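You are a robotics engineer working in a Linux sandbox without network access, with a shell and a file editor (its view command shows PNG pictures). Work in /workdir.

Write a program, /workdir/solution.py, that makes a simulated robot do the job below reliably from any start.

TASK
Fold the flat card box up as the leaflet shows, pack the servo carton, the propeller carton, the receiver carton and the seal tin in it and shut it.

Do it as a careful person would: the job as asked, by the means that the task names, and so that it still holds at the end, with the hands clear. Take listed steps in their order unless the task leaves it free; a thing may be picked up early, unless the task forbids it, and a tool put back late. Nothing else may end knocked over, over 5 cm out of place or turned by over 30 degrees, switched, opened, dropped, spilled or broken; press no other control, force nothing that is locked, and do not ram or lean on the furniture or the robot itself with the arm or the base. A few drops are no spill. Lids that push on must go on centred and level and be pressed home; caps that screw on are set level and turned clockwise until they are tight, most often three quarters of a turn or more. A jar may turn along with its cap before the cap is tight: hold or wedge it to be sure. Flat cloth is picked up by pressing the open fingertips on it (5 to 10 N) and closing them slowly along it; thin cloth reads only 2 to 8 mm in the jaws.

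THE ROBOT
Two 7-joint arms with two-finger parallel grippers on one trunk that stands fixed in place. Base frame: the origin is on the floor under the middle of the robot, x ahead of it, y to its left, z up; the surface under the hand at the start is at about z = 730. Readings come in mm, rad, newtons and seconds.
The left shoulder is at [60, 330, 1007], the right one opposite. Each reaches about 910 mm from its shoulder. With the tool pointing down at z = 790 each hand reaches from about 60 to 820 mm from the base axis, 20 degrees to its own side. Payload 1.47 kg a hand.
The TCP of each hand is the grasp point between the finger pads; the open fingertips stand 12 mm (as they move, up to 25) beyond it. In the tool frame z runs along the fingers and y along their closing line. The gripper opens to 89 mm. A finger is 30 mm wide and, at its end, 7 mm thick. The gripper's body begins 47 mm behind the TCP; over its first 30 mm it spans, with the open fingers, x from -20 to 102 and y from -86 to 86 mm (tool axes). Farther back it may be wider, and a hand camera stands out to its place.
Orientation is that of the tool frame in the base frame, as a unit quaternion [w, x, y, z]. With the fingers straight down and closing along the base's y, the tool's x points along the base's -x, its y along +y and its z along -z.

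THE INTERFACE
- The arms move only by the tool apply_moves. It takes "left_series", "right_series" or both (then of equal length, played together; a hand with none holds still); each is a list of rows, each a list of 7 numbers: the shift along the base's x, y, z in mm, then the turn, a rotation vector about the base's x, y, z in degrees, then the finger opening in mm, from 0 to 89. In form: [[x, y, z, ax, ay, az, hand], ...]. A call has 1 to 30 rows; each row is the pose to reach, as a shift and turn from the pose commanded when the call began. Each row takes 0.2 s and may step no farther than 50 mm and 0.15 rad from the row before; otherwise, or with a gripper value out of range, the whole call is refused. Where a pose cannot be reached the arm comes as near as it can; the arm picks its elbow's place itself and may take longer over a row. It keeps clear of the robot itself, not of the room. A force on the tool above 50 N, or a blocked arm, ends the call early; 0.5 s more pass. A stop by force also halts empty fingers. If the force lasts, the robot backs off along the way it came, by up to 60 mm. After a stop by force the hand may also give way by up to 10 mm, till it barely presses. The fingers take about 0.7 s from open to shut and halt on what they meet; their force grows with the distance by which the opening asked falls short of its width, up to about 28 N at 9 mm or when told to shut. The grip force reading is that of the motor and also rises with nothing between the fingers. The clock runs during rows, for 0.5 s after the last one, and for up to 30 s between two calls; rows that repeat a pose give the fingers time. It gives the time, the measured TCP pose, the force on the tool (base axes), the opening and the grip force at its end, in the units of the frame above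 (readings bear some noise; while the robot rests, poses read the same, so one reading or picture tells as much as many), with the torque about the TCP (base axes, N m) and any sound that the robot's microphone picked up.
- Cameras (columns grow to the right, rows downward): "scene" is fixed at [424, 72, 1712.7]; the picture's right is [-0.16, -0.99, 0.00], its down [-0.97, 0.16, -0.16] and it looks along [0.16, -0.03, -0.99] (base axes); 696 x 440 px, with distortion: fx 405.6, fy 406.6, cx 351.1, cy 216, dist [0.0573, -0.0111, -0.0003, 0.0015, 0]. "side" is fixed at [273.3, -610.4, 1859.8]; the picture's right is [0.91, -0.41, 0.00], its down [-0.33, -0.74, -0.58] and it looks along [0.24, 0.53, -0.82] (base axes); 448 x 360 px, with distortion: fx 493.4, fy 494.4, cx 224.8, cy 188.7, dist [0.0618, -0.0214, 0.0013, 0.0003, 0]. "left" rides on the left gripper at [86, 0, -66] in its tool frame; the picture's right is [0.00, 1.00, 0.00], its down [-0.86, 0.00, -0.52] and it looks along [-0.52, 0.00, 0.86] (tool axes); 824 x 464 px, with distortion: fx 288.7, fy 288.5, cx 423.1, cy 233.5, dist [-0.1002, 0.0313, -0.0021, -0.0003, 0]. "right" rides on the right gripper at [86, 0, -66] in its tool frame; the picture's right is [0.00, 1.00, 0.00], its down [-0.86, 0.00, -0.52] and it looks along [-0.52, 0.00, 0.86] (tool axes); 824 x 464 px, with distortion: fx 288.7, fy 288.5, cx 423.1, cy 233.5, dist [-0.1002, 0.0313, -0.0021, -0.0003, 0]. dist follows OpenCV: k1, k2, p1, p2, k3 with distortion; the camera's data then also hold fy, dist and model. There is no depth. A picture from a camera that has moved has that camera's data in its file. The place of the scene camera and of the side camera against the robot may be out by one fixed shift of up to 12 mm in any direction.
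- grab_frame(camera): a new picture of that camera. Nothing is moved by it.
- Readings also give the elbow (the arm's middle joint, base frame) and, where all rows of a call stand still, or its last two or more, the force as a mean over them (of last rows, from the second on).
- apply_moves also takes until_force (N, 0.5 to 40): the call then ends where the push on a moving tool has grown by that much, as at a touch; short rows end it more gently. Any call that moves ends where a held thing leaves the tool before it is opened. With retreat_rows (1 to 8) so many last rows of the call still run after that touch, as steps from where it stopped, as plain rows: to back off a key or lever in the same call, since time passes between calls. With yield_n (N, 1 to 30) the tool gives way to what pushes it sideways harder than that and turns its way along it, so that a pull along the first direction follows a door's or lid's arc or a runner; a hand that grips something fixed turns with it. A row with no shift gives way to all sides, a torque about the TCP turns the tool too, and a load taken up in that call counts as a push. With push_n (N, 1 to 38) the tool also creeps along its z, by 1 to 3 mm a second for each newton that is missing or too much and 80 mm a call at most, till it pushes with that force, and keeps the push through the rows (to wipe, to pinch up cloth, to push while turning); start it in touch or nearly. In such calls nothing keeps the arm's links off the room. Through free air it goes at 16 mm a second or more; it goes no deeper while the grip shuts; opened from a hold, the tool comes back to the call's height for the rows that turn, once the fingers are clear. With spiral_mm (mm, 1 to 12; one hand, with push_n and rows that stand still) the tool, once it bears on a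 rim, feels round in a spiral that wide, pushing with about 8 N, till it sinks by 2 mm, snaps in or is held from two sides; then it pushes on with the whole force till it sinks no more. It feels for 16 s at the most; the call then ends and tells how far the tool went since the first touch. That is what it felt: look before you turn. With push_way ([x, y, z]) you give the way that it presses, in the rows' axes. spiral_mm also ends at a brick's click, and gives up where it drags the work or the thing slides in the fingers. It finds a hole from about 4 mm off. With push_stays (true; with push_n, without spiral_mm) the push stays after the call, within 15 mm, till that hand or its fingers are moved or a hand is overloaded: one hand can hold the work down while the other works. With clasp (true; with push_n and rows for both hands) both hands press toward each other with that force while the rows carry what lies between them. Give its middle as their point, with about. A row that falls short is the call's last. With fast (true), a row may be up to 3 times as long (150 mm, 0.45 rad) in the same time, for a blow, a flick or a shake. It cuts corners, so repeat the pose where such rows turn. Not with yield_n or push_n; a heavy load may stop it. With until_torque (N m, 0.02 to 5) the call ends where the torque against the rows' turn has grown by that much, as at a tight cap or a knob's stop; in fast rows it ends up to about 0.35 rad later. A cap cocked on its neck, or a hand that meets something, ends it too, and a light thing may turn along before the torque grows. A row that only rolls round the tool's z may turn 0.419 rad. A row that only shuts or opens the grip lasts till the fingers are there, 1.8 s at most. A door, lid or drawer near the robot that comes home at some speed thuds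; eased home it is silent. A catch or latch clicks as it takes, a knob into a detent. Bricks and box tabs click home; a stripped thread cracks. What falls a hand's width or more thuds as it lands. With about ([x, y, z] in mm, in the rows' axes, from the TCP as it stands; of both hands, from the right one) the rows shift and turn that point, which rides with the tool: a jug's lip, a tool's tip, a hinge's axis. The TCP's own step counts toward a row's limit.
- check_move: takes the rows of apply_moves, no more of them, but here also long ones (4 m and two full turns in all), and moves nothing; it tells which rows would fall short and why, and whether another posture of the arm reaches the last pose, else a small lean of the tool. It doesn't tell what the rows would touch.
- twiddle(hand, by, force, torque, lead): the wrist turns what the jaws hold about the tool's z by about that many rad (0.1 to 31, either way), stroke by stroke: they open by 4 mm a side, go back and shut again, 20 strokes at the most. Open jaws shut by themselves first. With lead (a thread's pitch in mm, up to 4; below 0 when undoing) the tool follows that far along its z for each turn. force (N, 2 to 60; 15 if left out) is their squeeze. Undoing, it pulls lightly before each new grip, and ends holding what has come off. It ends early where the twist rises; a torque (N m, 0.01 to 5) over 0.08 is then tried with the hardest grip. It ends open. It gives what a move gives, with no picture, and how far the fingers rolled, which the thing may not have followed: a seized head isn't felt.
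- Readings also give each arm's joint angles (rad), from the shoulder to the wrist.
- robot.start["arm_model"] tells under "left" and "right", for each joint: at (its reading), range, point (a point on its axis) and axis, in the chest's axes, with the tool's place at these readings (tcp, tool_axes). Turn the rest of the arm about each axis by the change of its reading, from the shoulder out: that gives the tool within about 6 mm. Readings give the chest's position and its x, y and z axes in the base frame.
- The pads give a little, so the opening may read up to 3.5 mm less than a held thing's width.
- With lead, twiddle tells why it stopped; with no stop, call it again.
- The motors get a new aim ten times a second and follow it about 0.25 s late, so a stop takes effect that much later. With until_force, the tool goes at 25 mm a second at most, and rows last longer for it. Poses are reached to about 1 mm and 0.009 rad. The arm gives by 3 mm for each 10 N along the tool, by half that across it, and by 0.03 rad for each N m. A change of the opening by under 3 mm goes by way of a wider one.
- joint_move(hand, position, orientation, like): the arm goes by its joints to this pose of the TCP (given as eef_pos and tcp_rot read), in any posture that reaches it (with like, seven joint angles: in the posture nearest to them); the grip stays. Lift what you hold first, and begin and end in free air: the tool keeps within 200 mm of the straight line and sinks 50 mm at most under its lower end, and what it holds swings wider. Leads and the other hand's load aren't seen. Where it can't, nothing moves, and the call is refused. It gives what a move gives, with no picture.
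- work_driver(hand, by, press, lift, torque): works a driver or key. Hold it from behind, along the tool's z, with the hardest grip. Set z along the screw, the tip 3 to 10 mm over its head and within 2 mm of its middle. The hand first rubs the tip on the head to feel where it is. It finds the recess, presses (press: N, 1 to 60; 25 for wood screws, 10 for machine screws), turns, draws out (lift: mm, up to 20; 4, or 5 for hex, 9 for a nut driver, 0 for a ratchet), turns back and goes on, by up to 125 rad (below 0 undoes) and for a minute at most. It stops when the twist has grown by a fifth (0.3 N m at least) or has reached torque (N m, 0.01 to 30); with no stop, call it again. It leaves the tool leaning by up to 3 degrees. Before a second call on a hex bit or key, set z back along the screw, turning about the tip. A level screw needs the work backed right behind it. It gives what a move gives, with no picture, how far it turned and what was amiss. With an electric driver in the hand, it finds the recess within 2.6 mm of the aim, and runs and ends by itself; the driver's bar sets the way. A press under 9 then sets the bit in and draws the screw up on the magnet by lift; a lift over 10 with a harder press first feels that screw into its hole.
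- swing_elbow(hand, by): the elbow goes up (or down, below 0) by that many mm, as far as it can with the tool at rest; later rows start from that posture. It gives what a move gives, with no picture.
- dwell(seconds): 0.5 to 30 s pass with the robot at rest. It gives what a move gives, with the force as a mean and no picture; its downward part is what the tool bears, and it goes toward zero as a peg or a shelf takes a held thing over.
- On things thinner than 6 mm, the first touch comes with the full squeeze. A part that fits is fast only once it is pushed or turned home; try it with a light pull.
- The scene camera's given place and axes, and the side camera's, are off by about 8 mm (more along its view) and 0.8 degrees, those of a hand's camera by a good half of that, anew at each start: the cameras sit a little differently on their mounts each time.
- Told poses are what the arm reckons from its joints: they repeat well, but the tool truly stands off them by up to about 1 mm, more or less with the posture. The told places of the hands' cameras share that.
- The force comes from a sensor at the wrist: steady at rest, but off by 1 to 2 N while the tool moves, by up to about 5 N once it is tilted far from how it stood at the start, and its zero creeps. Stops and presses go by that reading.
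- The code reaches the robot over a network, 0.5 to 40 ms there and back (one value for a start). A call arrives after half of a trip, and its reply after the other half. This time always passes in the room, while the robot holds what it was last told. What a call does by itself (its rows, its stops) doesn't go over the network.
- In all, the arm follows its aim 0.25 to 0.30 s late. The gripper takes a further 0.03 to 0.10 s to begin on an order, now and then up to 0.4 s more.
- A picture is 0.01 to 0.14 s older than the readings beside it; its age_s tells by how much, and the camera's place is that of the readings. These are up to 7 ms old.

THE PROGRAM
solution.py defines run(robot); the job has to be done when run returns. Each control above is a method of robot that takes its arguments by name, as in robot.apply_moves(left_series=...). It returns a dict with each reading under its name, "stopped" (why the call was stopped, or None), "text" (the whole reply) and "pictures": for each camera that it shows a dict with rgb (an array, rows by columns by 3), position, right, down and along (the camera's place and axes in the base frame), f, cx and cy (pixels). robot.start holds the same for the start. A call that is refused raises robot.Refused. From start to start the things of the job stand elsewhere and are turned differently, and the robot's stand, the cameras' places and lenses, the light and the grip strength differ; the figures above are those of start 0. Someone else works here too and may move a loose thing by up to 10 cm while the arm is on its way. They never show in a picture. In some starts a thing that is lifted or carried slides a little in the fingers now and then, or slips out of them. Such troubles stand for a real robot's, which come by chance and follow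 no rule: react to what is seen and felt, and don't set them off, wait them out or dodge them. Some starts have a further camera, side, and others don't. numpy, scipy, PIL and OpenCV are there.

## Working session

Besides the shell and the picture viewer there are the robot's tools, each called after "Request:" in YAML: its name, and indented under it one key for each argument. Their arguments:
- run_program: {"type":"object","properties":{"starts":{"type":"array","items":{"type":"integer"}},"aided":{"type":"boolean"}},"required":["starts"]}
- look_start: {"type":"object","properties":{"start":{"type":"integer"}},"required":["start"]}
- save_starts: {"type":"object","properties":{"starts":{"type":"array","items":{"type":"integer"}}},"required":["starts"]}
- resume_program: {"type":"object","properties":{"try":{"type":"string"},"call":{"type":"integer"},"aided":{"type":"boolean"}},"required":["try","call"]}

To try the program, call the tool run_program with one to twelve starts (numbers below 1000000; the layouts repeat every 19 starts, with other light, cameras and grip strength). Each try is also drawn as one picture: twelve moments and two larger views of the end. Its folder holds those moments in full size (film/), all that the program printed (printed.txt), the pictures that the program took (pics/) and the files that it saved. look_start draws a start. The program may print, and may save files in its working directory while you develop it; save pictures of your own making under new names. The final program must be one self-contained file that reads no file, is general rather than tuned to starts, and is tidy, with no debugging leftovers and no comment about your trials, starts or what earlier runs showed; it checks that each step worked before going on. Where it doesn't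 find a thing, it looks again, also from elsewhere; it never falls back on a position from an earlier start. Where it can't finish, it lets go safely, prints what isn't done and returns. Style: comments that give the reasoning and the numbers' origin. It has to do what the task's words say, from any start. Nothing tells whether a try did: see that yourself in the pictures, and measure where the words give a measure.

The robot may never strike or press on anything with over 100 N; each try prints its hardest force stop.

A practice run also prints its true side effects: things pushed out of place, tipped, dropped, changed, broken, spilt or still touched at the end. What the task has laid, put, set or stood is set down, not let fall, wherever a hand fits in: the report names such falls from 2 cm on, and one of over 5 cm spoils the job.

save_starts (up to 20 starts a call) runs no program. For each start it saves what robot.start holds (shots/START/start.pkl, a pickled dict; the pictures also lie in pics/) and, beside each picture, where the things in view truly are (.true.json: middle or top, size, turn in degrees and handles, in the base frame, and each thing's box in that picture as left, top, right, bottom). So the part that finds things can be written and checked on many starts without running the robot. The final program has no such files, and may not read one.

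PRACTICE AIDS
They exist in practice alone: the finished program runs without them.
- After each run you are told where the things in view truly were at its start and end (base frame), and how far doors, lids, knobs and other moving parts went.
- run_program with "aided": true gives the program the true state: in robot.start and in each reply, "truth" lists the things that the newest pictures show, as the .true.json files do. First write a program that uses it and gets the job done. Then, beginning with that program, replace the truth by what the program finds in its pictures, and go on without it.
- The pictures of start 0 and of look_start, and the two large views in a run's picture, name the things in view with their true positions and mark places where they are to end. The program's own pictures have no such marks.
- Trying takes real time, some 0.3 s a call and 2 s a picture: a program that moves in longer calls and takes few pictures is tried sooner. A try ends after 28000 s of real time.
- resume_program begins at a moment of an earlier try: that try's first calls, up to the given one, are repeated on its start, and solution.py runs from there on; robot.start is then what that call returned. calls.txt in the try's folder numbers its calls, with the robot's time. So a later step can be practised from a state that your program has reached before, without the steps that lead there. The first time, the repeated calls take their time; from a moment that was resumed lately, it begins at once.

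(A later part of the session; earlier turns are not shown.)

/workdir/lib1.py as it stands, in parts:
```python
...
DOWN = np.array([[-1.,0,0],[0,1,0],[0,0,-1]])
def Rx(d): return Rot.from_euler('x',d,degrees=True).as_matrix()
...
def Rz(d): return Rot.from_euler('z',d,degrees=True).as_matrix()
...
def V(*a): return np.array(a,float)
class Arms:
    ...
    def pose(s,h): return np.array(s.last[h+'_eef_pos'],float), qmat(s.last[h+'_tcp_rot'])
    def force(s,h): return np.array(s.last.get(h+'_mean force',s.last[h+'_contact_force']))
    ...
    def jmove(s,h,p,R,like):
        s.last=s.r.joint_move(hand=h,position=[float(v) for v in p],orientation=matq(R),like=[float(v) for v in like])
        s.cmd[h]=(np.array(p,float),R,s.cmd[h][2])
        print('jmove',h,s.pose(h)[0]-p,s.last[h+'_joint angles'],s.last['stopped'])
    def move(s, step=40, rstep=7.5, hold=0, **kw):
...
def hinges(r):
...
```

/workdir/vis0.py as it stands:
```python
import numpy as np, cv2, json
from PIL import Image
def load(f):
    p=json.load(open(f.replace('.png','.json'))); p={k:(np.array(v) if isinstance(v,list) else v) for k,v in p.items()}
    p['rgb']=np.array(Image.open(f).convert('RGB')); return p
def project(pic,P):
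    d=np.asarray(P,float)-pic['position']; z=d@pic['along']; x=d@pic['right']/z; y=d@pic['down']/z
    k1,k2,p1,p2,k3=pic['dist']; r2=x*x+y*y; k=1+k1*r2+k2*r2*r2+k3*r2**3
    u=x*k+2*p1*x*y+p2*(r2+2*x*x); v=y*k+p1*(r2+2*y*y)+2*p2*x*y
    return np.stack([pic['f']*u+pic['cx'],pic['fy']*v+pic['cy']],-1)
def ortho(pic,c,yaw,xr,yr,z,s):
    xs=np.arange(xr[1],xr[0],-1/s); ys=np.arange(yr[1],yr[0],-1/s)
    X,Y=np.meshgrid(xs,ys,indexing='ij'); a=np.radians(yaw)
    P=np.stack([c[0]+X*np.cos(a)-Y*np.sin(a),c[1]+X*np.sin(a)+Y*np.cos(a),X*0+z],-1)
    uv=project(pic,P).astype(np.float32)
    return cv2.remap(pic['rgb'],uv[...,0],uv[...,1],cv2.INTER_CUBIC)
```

Request:
run_program:
  starts: [0]
  aided: true

```text
start 0: the program ran to its end; ended at 111 s after 67 calls; force stops 0; side effects: none; picture: runs/012_start0/film.png
truly, at the start (base frame, mm): flat card box middle [508.0, 117.0, 731.0], turned -85.0 degrees; servo carton middle [469.0, -164.0, 740.0], turned -42.0 degrees; flat card box inside top [510.0, 117.0, 733.0], turned -85.0 degrees; propeller carton middle [607.0, -109.0, 739.0], turned -103.0 degrees; receiver carton middle [793.0, -35.0, 739.0], turned 106.0 degrees; seal tin middle [678.0, -80.0, 739.0], turned 170.0 degrees; flat card box left side middle [498.0, 225.0, 731.0], turned to 0.0 degrees (shut 90.0, open 0.0); flat card box left front ear middle [396.0, 216.0, 731.0], turned to -0.0 degrees (shut 90.0, open 0.0); flat card box left back ear middle [598.0, 234.0, 731.0], turned to 0.0 degrees (shut 90.0, open 0.0); flat card box front wall middle [408.0, 108.0, 731.0], turned to -0.0 degrees (shut 90.0, open 0.0); blue test plug middle [537.0, 367.0, 736.0], turned 90.0 degrees; flat card box back wall middle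 [608.0, 126.0, 731.0], turned to -0.0 degrees (shut 90.0, open 0.0); flat card box wall top middle [380.0, 106.0, 731.0], turned to -0.0 degrees (shut 90.0, open 0.0); blue test lead middle [442.0, 391.0, 733.0]; flat card box inner wall middle [353.0, 103.0, 731.0], turned to 0.0 degrees (shut 90.0, open 0.0); blue test plug middle [537.0, 413.0, 736.0], turned 90.0 degrees
truly, at the end (base frame, mm): flat card box middle [508.0, 117.0, 731.0], turned -85.0 degrees; servo carton middle [469.0, -164.0, 740.0], turned -42.0 degrees; flat card box inside top [510.0, 117.0, 733.0], turned -85.0 degrees; propeller carton middle [607.0, -109.0, 739.0], turned -103.0 degrees; receiver carton middle [793.0, -35.0, 739.0], turned 106.0 degrees; seal tin middle [678.0, -80.0, 739.0], turned 170.0 degrees; flat card box right front ear middle [416.0, 0.0, 731.0], turned to -0.0 degrees (shut 90.0, open 0.0); flat card box right side middle [518.0, 10.0, 731.0], turned to 0.0 degrees (shut 90.0, open 0.0); flat card box wall top middle [380.0, 106.0, 731.0], turned to -0.0 degrees (shut 90.0, open 0.0); flat card box front wall middle [408.0, 108.0, 731.0], turned to -0.0 degrees (shut 90.0, open 0.0); flat card box inner wall middle [353.0, 103.0, 731.0], turned to 0.0 degrees (shut 90.0, open 0.0); flat card box right back ear middle [618.0, 19.0, 731.0], turned to 0.0 degrees (shut 90.0, open 0.0); blue test plug middle [537.0, 367.0, 736.0], turned 90.0 degrees; flat card box left side middle [498.0, 225.0, 731.0], turned to 0.0 degrees (shut 90.0, open 0.0); blue test lead middle [442.0, 391.0, 733.0]; flat card box back wall middle [608.0, 126.0, 731.0], turned to -0.0 degrees (shut 90.0, open 0.0)
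truly, parts that move: flat card box left side turns from 90 (shut) to 0 (open) degrees: 0 at the start, 0 to 0 on the way, 0 at the end; flat card box left front ear turns from 90 (shut) to 0 (open) degrees: -0 at the start, -0 to -0 on the way, -0 at the end; flat card box left back ear turns from 90 (shut) to 0 (open) degrees: 0 at the start, 0 to 0 on the way, 0 at the end; flat card box front wall turns from 90 (shut) to 0 (open) degrees: -0 at the start, -0 to -0 on the way, -0 at the end; flat card box back wall turns from 90 (shut) to 0 (open) degrees: -0 at the start, -0 to -0 on the way, -0 at the end; flat card box wall top turns from 90 (shut) to 0 (open) degrees: -0 at the start, -0 to -0 on the way, -0 at the end; flat card box inner wall turns from 90 (shut) to 0 (open) degrees: 0 at the start, 0 to 0 on the way, 0 at the end; flat card box right side turns from 90 (shut) to 0 (open) degrees: 0 at the start, 0 to 0 on the way, 0 at the end
jmove right [0.3 0.2 0. ] [0.742, 0.0, -0.115, 2.244, -0.002, 0.899, 0.625] None
x [(0, 0.1, 0.2), (5, -0.06, 0.9), (10, -0.45, 0.3), (20, -0.75, 0.2), (30, -0.98, 0.0), (40, -1.37, 0.0), (50, -0.25, 0.6), (-10, -0.35, 0.6), (-30, -1.02, 0.3)]
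y [(0, -0.1, 0.2), (5, -0.17, 0.1), (10, 0.09, 0.1), (20, 0.04, -0.2), (30, -0.03, 0.0), (45, -0.44, 0.3), (-10, 0.09, 0.3), (-20, 0.22, 0.4), (-30, -0.03, 0.6), (-45, -0.26, 0.6)]
[(0, 0.03), (10, 0.29), (20, 0.3), (30, 0.28), (45, 0.17), (60, -0.01), (70, -0.19), (80, -0.01), (89, 0.06)]
```

```bash
cd /workdir; cat > exp.py <<'E'
def run(robot):
    A=Arms(robot)
    c=V(508,117,730); B=Rz(5)
    def P(x,y,z,R,g=0,pt=(0,0,24.4)):
        R=B@R@DOWN
        return (c+B@V(x,y,z)-R@V(*pt),R,g)
    A.move(right=([500,-200,950],None,0),left=([480,300,990],None,0))
    A.jmove('left',[480,330,990],Rz(270)@DOWN,[0,0.1,0,1.9,0,1.1,1.6])
    A.jmove('right',[500,-100,950],Rz(90)@DOWN,[0.6,0.1,0,1.9,0,1.1,2.0])
    RH=Rx(15)@Rz(90); pt=V(-15,0,24.4)
    def L(y,z): return P(0,y,z,Rz(270),pt=pt)
    def tip(): p,R=A.pose('left'); return (B.T@(p+R@pt-c))[1:]
    A.move(right=P(0,-60,8,RH,pt=(15,0,24.4)),left=L(140,8),hold=1)
    A.move(left=L(140,-5),until_force=3,step=2); z0=tip()[1]; print('table',tip())
    A.move(right=P(0,-60,3,RH,pt=(15,0,24.4)),left=L(140,z0+0.1),hold=1)
    A.move(right=P(-3,-64,-7,RH,pt=(15,0,24.4)),step=2,hold=2)
    print(A.force('right'),hinges(A.last))
    A.move(right=(),hold=3,push_n=25,push_stays=True,push_way=[0,0,-1])
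    print(A.force('right'),hinges(A.last))
    A.move(left=L(128,z0+0.1),until_force=3,step=1)
    y0=tip()[0]; print('edge',tip(),A.force('left'))
    h=y0-48.4
    def arc(th,r): t=np.radians(th); return L(h+r*np.cos(t),z0+r*np.sin(t))
    for t,r in [(0,41),(6,41),(12,41),(18,41),(24,41),(30,42),(35,44),(40,46)]:
        A.move(left=arc(t,r),hold=1,step=2)
        print(t,tip(),A.force('left'),hinges(A.last))
    A.move(left=[L(h+42,33),L(h+60,33)],hold=3,step=5); print(hinges(A.last))
    if 'LS=' not in hinges(A.last): return
    A.move(left=[L(h+60,1),L(h+46,1),L(h+45,12),L(h+40,18)],step=5)
    def at(th):
        t=np.radians(th); y=max(48.4*np.cos(t),36*np.cos(t))+1.5*np.sin(t)
        return L(h+y,1.5+min(36*np.sin(t)-1.5*np.cos(t),27 if th<90 else 99))
    A.move(left=at(50),step=4,hold=2); print(A.force('left'),hinges(A.last))
    if 'LS=5' not in hinges(A.last) and 'LS=4' not in hinges(A.last): return
    cur=50
    for mx,T in [(70,0),(90,0),(90,0),(90,20),(110,0),(130,0),(130,0),(130,20),(150,0),(170,0),(170,20)]:
        A.move(left=[at(t) for t in range(cur,mx+1,10)],hold=2); o='%s %s | '%(A.force('left'),hinges(A.last)[-7:])
        if T: A.last=robot.dwell(seconds=T); o+='%s held | '%A.force('left')
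        A.move(left=[at(t) for t in range(mx,20,-10)]); o+=hinges(A.last)[-7:]
        for k in (3,10): o+=hinges(robot.dwell(seconds=k))[-7:]
        print(mx,T,o); cur=30
    print(hinges(robot.dwell(seconds=30)),hinges(robot.dwell(seconds=30)))
    robot.grab_frame(camera='left');robot.grab_frame(camera='right')
E
cat lib1.py exp.py > solution.py
```

```text
(no output)
```

Request:
run_program:
  starts: [0]
  aided: true

```text
start 0: the program ran to its end; ended at 36 s after 18 calls; force stops 0; side effects: spares box is still touched; picture: runs/013_start0/film.png
truly, at the start (base frame, mm): flat card box middle [508.0, 117.0, 731.0], turned -85.0 degrees; servo carton middle [469.0, -164.0, 740.0], turned -42.0 degrees; flat card box inside top [510.0, 117.0, 733.0], turned -85.0 degrees; propeller carton middle [607.0, -109.0, 739.0], turned -103.0 degrees; receiver carton middle [793.0, -35.0, 739.0], turned 106.0 degrees; seal tin middle [678.0, -80.0, 739.0], turned 170.0 degrees; flat card box left side middle [498.0, 225.0, 731.0], turned to 0.0 degrees (shut 90.0, open 0.0); flat card box left front ear middle [396.0, 216.0, 731.0], turned to -0.0 degrees (shut 90.0, open 0.0); flat card box left back ear middle [598.0, 234.0, 731.0], turned to 0.0 degrees (shut 90.0, open 0.0); flat card box front wall middle [408.0, 108.0, 731.0], turned to -0.0 degrees (shut 90.0, open 0.0); blue test plug middle [537.0, 367.0, 736.0], turned 90.0 degrees; flat card box back wall middle [608.0, 126.0, 731.0], turned to -0.0 degrees (shut 90.0, open 0.0); flat card box wall top middle [380.0, 106.0, 731.0], turned to -0.0 degrees (shut 90.0, open 0.0); blue test lead middle [442.0, 391.0, 733.0]; flat card box inner wall middle [353.0, 103.0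, 731.0], turned to 0.0 degrees (shut 90.0, open 0.0); blue test plug middle [537.0, 413.0, 736.0], turned 90.0 degrees
truly, at the end (base frame, mm): flat card box middle [508.0, 117.0, 731.0], turned -85.0 degrees; servo carton middle [469.0, -164.0, 740.0], turned -42.0 degrees; flat card box inside top [510.0, 117.0, 733.0], turned -85.0 degrees; propeller carton middle [607.0, -109.0, 739.0], turned -103.0 degrees; receiver carton middle [793.0, -35.0, 739.0], turned 106.0 degrees; seal tin middle [678.0, -80.0, 739.0], turned 170.0 degrees; flat card box right side middle [518.0, 9.0, 731.0], turned to 0.1 degrees (shut 90.0, open 0.0); flat card box left side middle [498.0, 225.0, 732.0], turned to 0.0 degrees (shut 90.0, open 0.0); blue test plug middle [537.0, 367.0, 736.0], turned 90.0 degrees; flat card box front wall middle [408.0, 108.0, 732.0], turned to 0.0 degrees (shut 90.0, open 0.0); flat card box back wall middle [609.0, 126.0, 731.0], turned to 0.1 degrees (shut 90.0, open 0.0); flat card box right back ear middle [618.0, 19.0, 732.0], turned to 0.1 degrees (shut 90.0, open 0.0); flat card box right front ear middle [416.0, 0.0, 732.0], turned to 0.0 degrees (shut 90.0, open 0.0); flat card box left back ear middle [598.0, 234.0, 731.0], turned to 0.0 degrees (shut 90.0, open 0.0); flat card box left front ear middle [396.0, 215.0, 732.0], turned to -0.0 degrees (shut 90.0, open 0.0); blue test lead middle [442.0, 391.0, 733.0]
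truly, parts that move: flat card box left side turns from 90 (shut) to 0 (open) degrees: 0 at the start, 0 to 6.9 on the way, 0 at the end; flat card box left front ear turns from 90 (shut) to 0 (open) degrees: -0 at the start, -0 to -0 on the way, -0 at the end; flat card box left back ear turns from 90 (shut) to 0 (open) degrees: 0 at the start, 0 to 0 on the way, 0 at the end; flat card box front wall turns from 90 (shut) to 0 (open) degrees: -0 at the start, -0 to -0 on the way, 0 at the end; flat card box back wall turns from 90 (shut) to 0 (open) degrees: -0 at the start, -0 to 0.1 on the way, 0.1 at the end; flat card box wall top turns from 90 (shut) to 0 (open) degrees: -0 at the start, -0 to -0 on the way, -0 at the end; flat card box inner wall turns from 90 (shut) to 0 (open) degrees: 0 at the start, 0 to 0 on the way, 0 at the end; flat card box right side turns from 90 (shut) to 0 (open) degrees: 0 at the start, 0 to 0.1 on the way, 0.1 at the end
jmove left [0.2 0.1 0.1] [0.035, -0.18, -0.033, 2.168, -0.007, 1.152, 1.58] None
jmove right [ 0.2  0.2 -0.3] [0.581, 0.105, -0.103, 1.967, 0.012, 1.07, 2.047] None
table [140.3   0. ]
[-0.3  1.4 12.9] [508, 117, 731] 5.0 t0 
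[-4.5 -1.6 22.5] [508, 117, 731] 5.0 t0 
edge [136.9   0.1] [-0.5 -0.1 -0.2]
0 [132.2  -0.2] [-0.5  3.8  0.3] [508, 117, 731] 5.0 t0 
6 [132.    3.1] [ 0.2  3.5 -1.4] [508, 117, 731] 5.0 t0 LS=4 
12 [131.5   6.5] [-1.2  4.4 -1.4] [508, 117, 731] 5.0 t0 LS=7 
18 [127.9  13.1] [-0.5  0.   0.1] [508, 117, 731] 5.0 t0 
24 [126.3  16.6] [-0.2 -0.1 -0.4] [508, 117, 731] 5.0 t0 
30 [124.7  21. ] [-0.3 -0.2 -0.1] [508, 117, 731] 5.0 t0 
35 [124.7  24.7] [0.1 0.  0.1] [508, 117, 731] 5.0 t0 
40 [123.7  29.2] [0.2 0.1 0. ] [508, 117, 731] 5.0 t0 
[508, 117, 731] 5.0 t0
```

```bash
cd /workdir; python3 - <<'E'
s=open('exp.py').read()
s=s.replace("""    A.move(left=L(128,z0+0.1),until_force=3,step=1)
    y0=tip()[0]; print('edge',tip(),A.force('left'))
""","""    A.move(left=L(128,z0+0.1),step=2,hold=2)
    y0=tip()[0]+0.3; print('edge',tip(),A.force('left'))
""")
s=s.replace("(0,41),(6,41),(12,41),(18,41),(24,41),(30,42),(35,44),(40,46)","(0,40.5),(6,40.5),(12,40.5),(18,40.5),(24,41),(30,42),(35,44),(40,46)")
open('exp.py','w').write(s)
E
cat lib1.py exp.py > solution.py
```

```text
(no output)
```

Request:
run_program:
  starts: [0]
  aided: true

```text
start 0: the program ran to its end; ended at 42 s after 20 calls; force stops 0; side effects: spares box is still touched; spares box left side is still touched; picture: runs/014_start0/film.png
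truly, at the start (base frame, mm): flat card box middle [508.0, 117.0, 731.0], turned -85.0 degrees; servo carton middle [469.0, -164.0, 740.0], turned -42.0 degrees; flat card box inside top [510.0, 117.0, 733.0], turned -85.0 degrees; propeller carton middle [607.0, -109.0, 739.0], turned -103.0 degrees; receiver carton middle [793.0, -35.0, 739.0], turned 106.0 degrees; seal tin middle [678.0, -80.0, 739.0], turned 170.0 degrees; flat card box left side middle [498.0, 225.0, 731.0], turned to 0.0 degrees (shut 90.0, open 0.0); flat card box left front ear middle [396.0, 216.0, 731.0], turned to -0.0 degrees (shut 90.0, open 0.0); flat card box left back ear middle [598.0, 234.0, 731.0], turned to 0.0 degrees (shut 90.0, open 0.0); flat card box front wall middle [408.0, 108.0, 731.0], turned to -0.0 degrees (shut 90.0, open 0.0); blue test plug middle [537.0, 367.0, 736.0], turned 90.0 degrees; flat card box back wall middle [608.0, 126.0, 731.0], turned to -0.0 degrees (shut 90.0, open 0.0); flat card box wall top middle [380.0, 106.0, 731.0], turned to -0.0 degrees (shut 90.0, open 0.0); blue test lead middle [442.0, 391.0, 733.0]; flat card box inner wall middle [353.0, 103.0, 731.0], turned to 0.0 degrees (shut 90.0, open 0.0); blue test plug middle [537.0, 413.0, 736.0], turned 90.0 degrees
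truly, at the end (base frame, mm): flat card box middle [509.0, 116.0, 731.0], turned -85.0 degrees; servo carton middle [469.0, -164.0, 740.0], turned -42.0 degrees; flat card box inside top [511.0, 117.0, 733.0], turned -85.0 degrees; propeller carton middle [607.0, -109.0, 739.0], turned -103.0 degrees; receiver carton middle [793.0, -35.0, 739.0], turned 106.0 degrees; seal tin middle [678.0, -80.0, 739.0], turned 170.0 degrees; flat card box left side middle [500.0, 219.0, 746.0], turned to 36.5 degrees (shut 90.0, open 0.0); flat card box right side middle [519.0, 9.0, 731.0], turned to 0.1 degrees (shut 90.0, open 0.0); flat card box left back ear middle [599.0, 228.0, 746.0], turned to 0.0 degrees (shut 90.0, open 0.0); flat card box left front ear middle [398.0, 210.0, 746.0], turned to -0.0 degrees (shut 90.0, open 0.0); flat card box front wall middle [409.0, 107.0, 732.0], turned to 0.0 degrees (shut 90.0, open 0.0); flat card box back wall middle [609.0, 126.0, 731.0], turned to 0.1 degrees (shut 90.0, open 0.0); flat card box right back ear middle [619.0, 18.0, 732.0], turned to 0.1 degrees (shut 90.0, open 0.0); flat card box right front ear middle [417.0, -1.0, 732.0], turned to 0.0 degrees (shut 90.0, open 0.0); blue test plug middle [537.0, 367.0, 736.0], turned 90.0 degrees; flat card box wall top middle [381.0, 105.0, 732.0], turned to -0.0 degrees (shut 90.0, open 0.0)
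truly, parts that move: flat card box left side turns from 90 (shut) to 0 (open) degrees: 0 at the start, 0 to 36.5 on the way, 36.5 at the end; flat card box left front ear turns from 90 (shut) to 0 (open) degrees: -0 at the start, -0 to -0 on the way, -0 at the end; flat card box left back ear turns from 90 (shut) to 0 (open) degrees: 0 at the start, 0 to 0.1 on the way, 0 at the end; flat card box front wall turns from 90 (shut) to 0 (open) degrees: -0 at the start, -0 to -0 on the way, 0 at the end; flat card box back wall turns from 90 (shut) to 0 (open) degrees: -0 at the start, -0 to 0.1 on the way, 0.1 at the end; flat card box wall top turns from 90 (shut) to 0 (open) degrees: -0 at the start, -0 to -0 on the way, -0 at the end; flat card box inner wall turns from 90 (shut) to 0 (open) degrees: 0 at the start, 0 to 0 on the way, 0 at the end; flat card box right side turns from 90 (shut) to 0 (open) degrees: 0 at the start, 0 to 0.1 on the way, 0.1 at the end
jmove left [0.1 0.6 0.3] [0.007, -0.18, -0.007, 2.168, -0.003, 1.152, 1.576] None
jmove right [0.2 0.3 0.3] [0.611, 0.11, -0.134, 1.96, 0.016, 1.077, 2.04] None
table [140.3  -0.1]
[-0.7  1.1 13. ] [508, 117, 731] 5.0 t0 
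[-5.2 -2.8 22.8] [508, 117, 731] 5.0 t0 
edge [132.3   0. ] [-1.7  6.7  1.4]
0 [132.1  -0. ] [-2.3 10.8  2.2] [508, 117, 731] 5.0 t0 
6 [131.9   3. ] [-0.3 10.6 -0.8] [508, 117, 731] 5.0 t0 LS=3 
12 [131.2   7.2] [ 0.5 10.8 -1.4] [508, 117, 731] 5.0 t0 LS=8 
18 [130.6  10.2] [-0.5 11.4 -1.4] [508, 117, 731] 5.0 t0 LS=12 
24 [129.4  14.2] [-0.8 11.1 -1.8] [509, 117, 731] 5.0 t0 LS=17 
30 [127.2  19.9] [ 0.1  9.8 -0.7] [509, 116, 731] 5.0 t0 LS=24 
35 [119.8  25.4] [-0.2 -0.1  0.2] [509, 116, 731] 5.0 t0 LS=6 
40 [119.4  29.7] [0.  0.2 0.2] [509, 116, 731] 5.0 t0 LS=6 
[509, 116, 731] 5.0 t0 LS=6 
[-2.8 10.2  1.7] [509, 116, 731] 5.0 t0 LS=36
```

```bash
cd /workdir; python3 - <<'E'
s=open('exp.py').read()
a=s.index("    for t,r in [(0,40.5)"); b=s.index("    def at(th)")
s=s[:a]+"""    A.move(left=arc(0,39.5),hold=1,step=2)
    A.move(left=[arc(t,39.5) for t in range(3,46,3)],hold=1); print(tip(),A.force('left'),hinges(A.last))
    A.move(left=[L(h+60,40)],hold=3,step=8); print(hinges(A.last))
    A.move(left=[L(h+60,1),L(h+48,1),L(h+45,2)],step=6,hold=1); print(tip(),A.force('left'),hinges(A.last))
    A.move(left=[L(h+48.4*np.cos(np.radians(t))-3,48.4*np.sin(np.radians(t))-8) for t in range(15,51,5)],hold=1); print(tip(),A.force('left'),hinges(A.last))
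"""+s[b:]
s=s.replace("if 'LS=5' not in hinges(A.last) and 'LS=4' not in hinges(A.last): return","if int(hinges(A.last).split('LS=')[1][:2])<35: return")
open('exp.py','w').write(s)
E
cat lib1.py exp.py > solution.py
```

```text
(no output)
```

Request:
run_program:
  starts: [0]
  aided: true

```text
start 0: the program ran to its end; ended at 376 s after 66 calls; force stops 0; side effects: spares box is still touched; picture: runs/015_start0/film.png
truly, at the start (base frame, mm): flat card box middle [508.0, 117.0, 731.0], turned -85.0 degrees; servo carton middle [469.0, -164.0, 740.0], turned -42.0 degrees; flat card box inside top [510.0, 117.0, 733.0], turned -85.0 degrees; propeller carton middle [607.0, -109.0, 739.0], turned -103.0 degrees; receiver carton middle [793.0, -35.0, 739.0], turned 106.0 degrees; seal tin middle [678.0, -80.0, 739.0], turned 170.0 degrees; flat card box left side middle [498.0, 225.0, 731.0], turned to 0.0 degrees (shut 90.0, open 0.0); flat card box left front ear middle [396.0, 216.0, 731.0], turned to -0.0 degrees (shut 90.0, open 0.0); flat card box left back ear middle [598.0, 234.0, 731.0], turned to 0.0 degrees (shut 90.0, open 0.0); flat card box front wall middle [408.0, 108.0, 731.0], turned to -0.0 degrees (shut 90.0, open 0.0); blue test plug middle [537.0, 367.0, 736.0], turned 90.0 degrees; flat card box back wall middle [608.0, 126.0, 731.0], turned to -0.0 degrees (shut 90.0, open 0.0); flat card box wall top middle [380.0, 106.0, 731.0], turned to -0.0 degrees (shut 90.0, open 0.0); blue test lead middle [442.0, 391.0, 733.0]; flat card box inner wall middle [353.0, 103.0, 731.0], turned to 0.0 degrees (shut 90.0, open 0.0); blue test plug middle [537.0, 413.0, 736.0], turned 90.0 degrees
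truly, at the end (base frame, mm): flat card box middle [512.0, 117.0, 731.0], turned -85.0 degrees; servo carton middle [469.0, -164.0, 740.0], turned -42.0 degrees; flat card box inside top [514.0, 117.0, 733.0], turned -85.0 degrees; propeller carton middle [607.0, -109.0, 739.0], turned -103.0 degrees; receiver carton middle [793.0, -35.0, 739.0], turned 106.0 degrees; seal tin middle [678.0, -80.0, 739.0], turned 170.0 degrees; flat card box right side middle [522.0, 9.0, 732.0], turned to 0.2 degrees (shut 90.0, open 0.0); flat card box left side middle [505.0, 198.0, 756.0], turned to 95.7 degrees (shut 90.0, open 0.0); flat card box left front ear middle [409.0, 210.0, 757.0], turned to -43.3 degrees (shut 90.0, open 0.0); flat card box left back ear middle [596.0, 225.0, 757.0], turned to -43.3 degrees (shut 90.0, open 0.0); flat card box front wall middle [412.0, 108.0, 732.0], turned to 0.0 degrees (shut 90.0, open 0.0); flat card box back wall middle [613.0, 126.0, 731.0], turned to 0.1 degrees (shut 90.0, open 0.0); flat card box right back ear middle [622.0, 19.0, 732.0], turned to 0.2 degrees (shut 90.0, open 0.0); flat card box right front ear middle [420.0, 0.0, 732.0], turned to 0.0 degrees (shut 90.0, open 0.0); blue test plug middle [537.0, 367.0, 736.0], turned 90.0 degrees; flat card box wall top middle [385.0, 106.0, 732.0], turned to -0.0 degrees (shut 90.0, open 0.0)
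truly, parts that move: flat card box left side turns from 90 (shut) to 0 (open) degrees: 0 at the start, 0 to 160 on the way, 95.7 at the end; flat card box left front ear turns from 90 (shut) to 0 (open) degrees: -0 at the start, -76 to -0 on the way, -43.3 at the end; flat card box left back ear turns from 90 (shut) to 0 (open) degrees: 0 at the start, -75.9 to 0 on the way, -43.3 at the end; flat card box front wall turns from 90 (shut) to 0 (open) degrees: -0 at the start, -0 to -0 on the way, 0 at the end; flat card box back wall turns from 90 (shut) to 0 (open) degrees: -0 at the start, -0 to 0.1 on the way, 0.1 at the end; flat card box wall top turns from 90 (shut) to 0 (open) degrees: -0 at the start, -0 to -0 on the way, -0 at the end; flat card box inner wall turns from 90 (shut) to 0 (open) degrees: 0 at the start, 0 to 0 on the way, -0 at the end; flat card box right side turns from 90 (shut) to 0 (open) degrees: 0 at the start, 0 to 0.2 on the way, 0.2 at the end
jmove left [0.1 0.6 0.3] [0.007, -0.18, -0.007, 2.168, -0.003, 1.152, 1.576] None
jmove right [0.2 0.3 0.3] [0.611, 0.11, -0.134, 1.96, 0.016, 1.077, 2.04] None
table [140.3  -0.1]
[-0.8  1.1 13. ] [508, 117, 731] 5.0 t0 
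[-5.3 -2.8 22.8] [508, 117, 731] 5.0 t0 
edge [132.3   0. ] [-1.7  6.6  1.5]
[121.   29.4] [-2.7 13.8  5.4] [509, 116, 731] 5.0 t0 LS=38 
[509, 116, 731] 5.0 t0 LS=13 
[129.7   2. ] [0.7 1.8 0.2] [509, 116, 731] 5.0 t0 LS=13 
[114.7  28.2] [-1.4  5.1  0.1] [509, 116, 731] 5.0 t0 LS=50 
[-0.7  2.6 -1.1] [509, 116, 731] 5.0 t0 LS=47 
70 0 [-0.5  4.9  2.6]  LS=65  |  LS=31  LS=31  LS=31 
90 0 [-0.9  2.9 -1.3]  LS=87  |  LS=43  LS=43  LS=43 
90 0 [-1.8  2.2 -0.6]  LS=88  |  LS=46  LS=46  LS=46 
90 20 [-0.3  2.4 -1.4]  LS=88  | [-0.5  1.9 -0.8] held |  LS=51  LS=51  LS=51 
110 0 [-0.9  3.1  0.8] LS=107  |  LS=56  LS=56  LS=56 
130 0 [-0.6  2.7  2.3] LS=127  |  LS=65  LS=65  LS=65 
130 0 [-0.5  2.3  2.5] LS=127  |  LS=69  LS=69  LS=69 
130 20 [0.4 2.2 2.9] LS=129  | [0.8 1.  3.1] held |  LS=76  LS=76  LS=76 
150 0 [-3.8  6.4 10.5] BE=-15  | LBE=-3 LBE=-2 LBE=-2 
170 0 [-9.6 11.  26.1] BE=-46  | BE=-32 BE=-32 BE=-32 
170 20 [-3.8  5.7 13.7] BE=-74  | [-3.5  5.5 12.9] held | BE=-43 BE=-43 BE=-43 
[512, 117, 731] 5.0 t0 LS=96 LFE=-43 LBE=-43  [512, 117, 731] 5.0 t0 LS=96 LFE=-43 LBE=-43
```

```bash
cd /workdir; cat > g.py <<'E'
from vis0 import *
ims=[]
for s in range(19):
    pic=load(f'shots/{s}/pics/000_scene.png')
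    im=ortho(pic,(0,0),0,(130,1000),(-350,520),731,0.36).copy()
    for x in range(200,1000,100): im[int((1000-x)*.36),::5]=(255,0,0)
    for y in range(-300,520,100): im[::5,int((520-y)*.36)]=(255,0,0) if y else (0,0,255)
    cv2.putText(im,str(s),(3,20),0,0.7,(255,255,0),2)
    ims.append(im)
ims.append(ims[0]*0)
Image.fromarray(np.vstack([np.hstack(ims[i:i+5]) for i in range(0,20,5)])).save('pics/a.png')
E
python3 g.py
```

```text
(no output)
```

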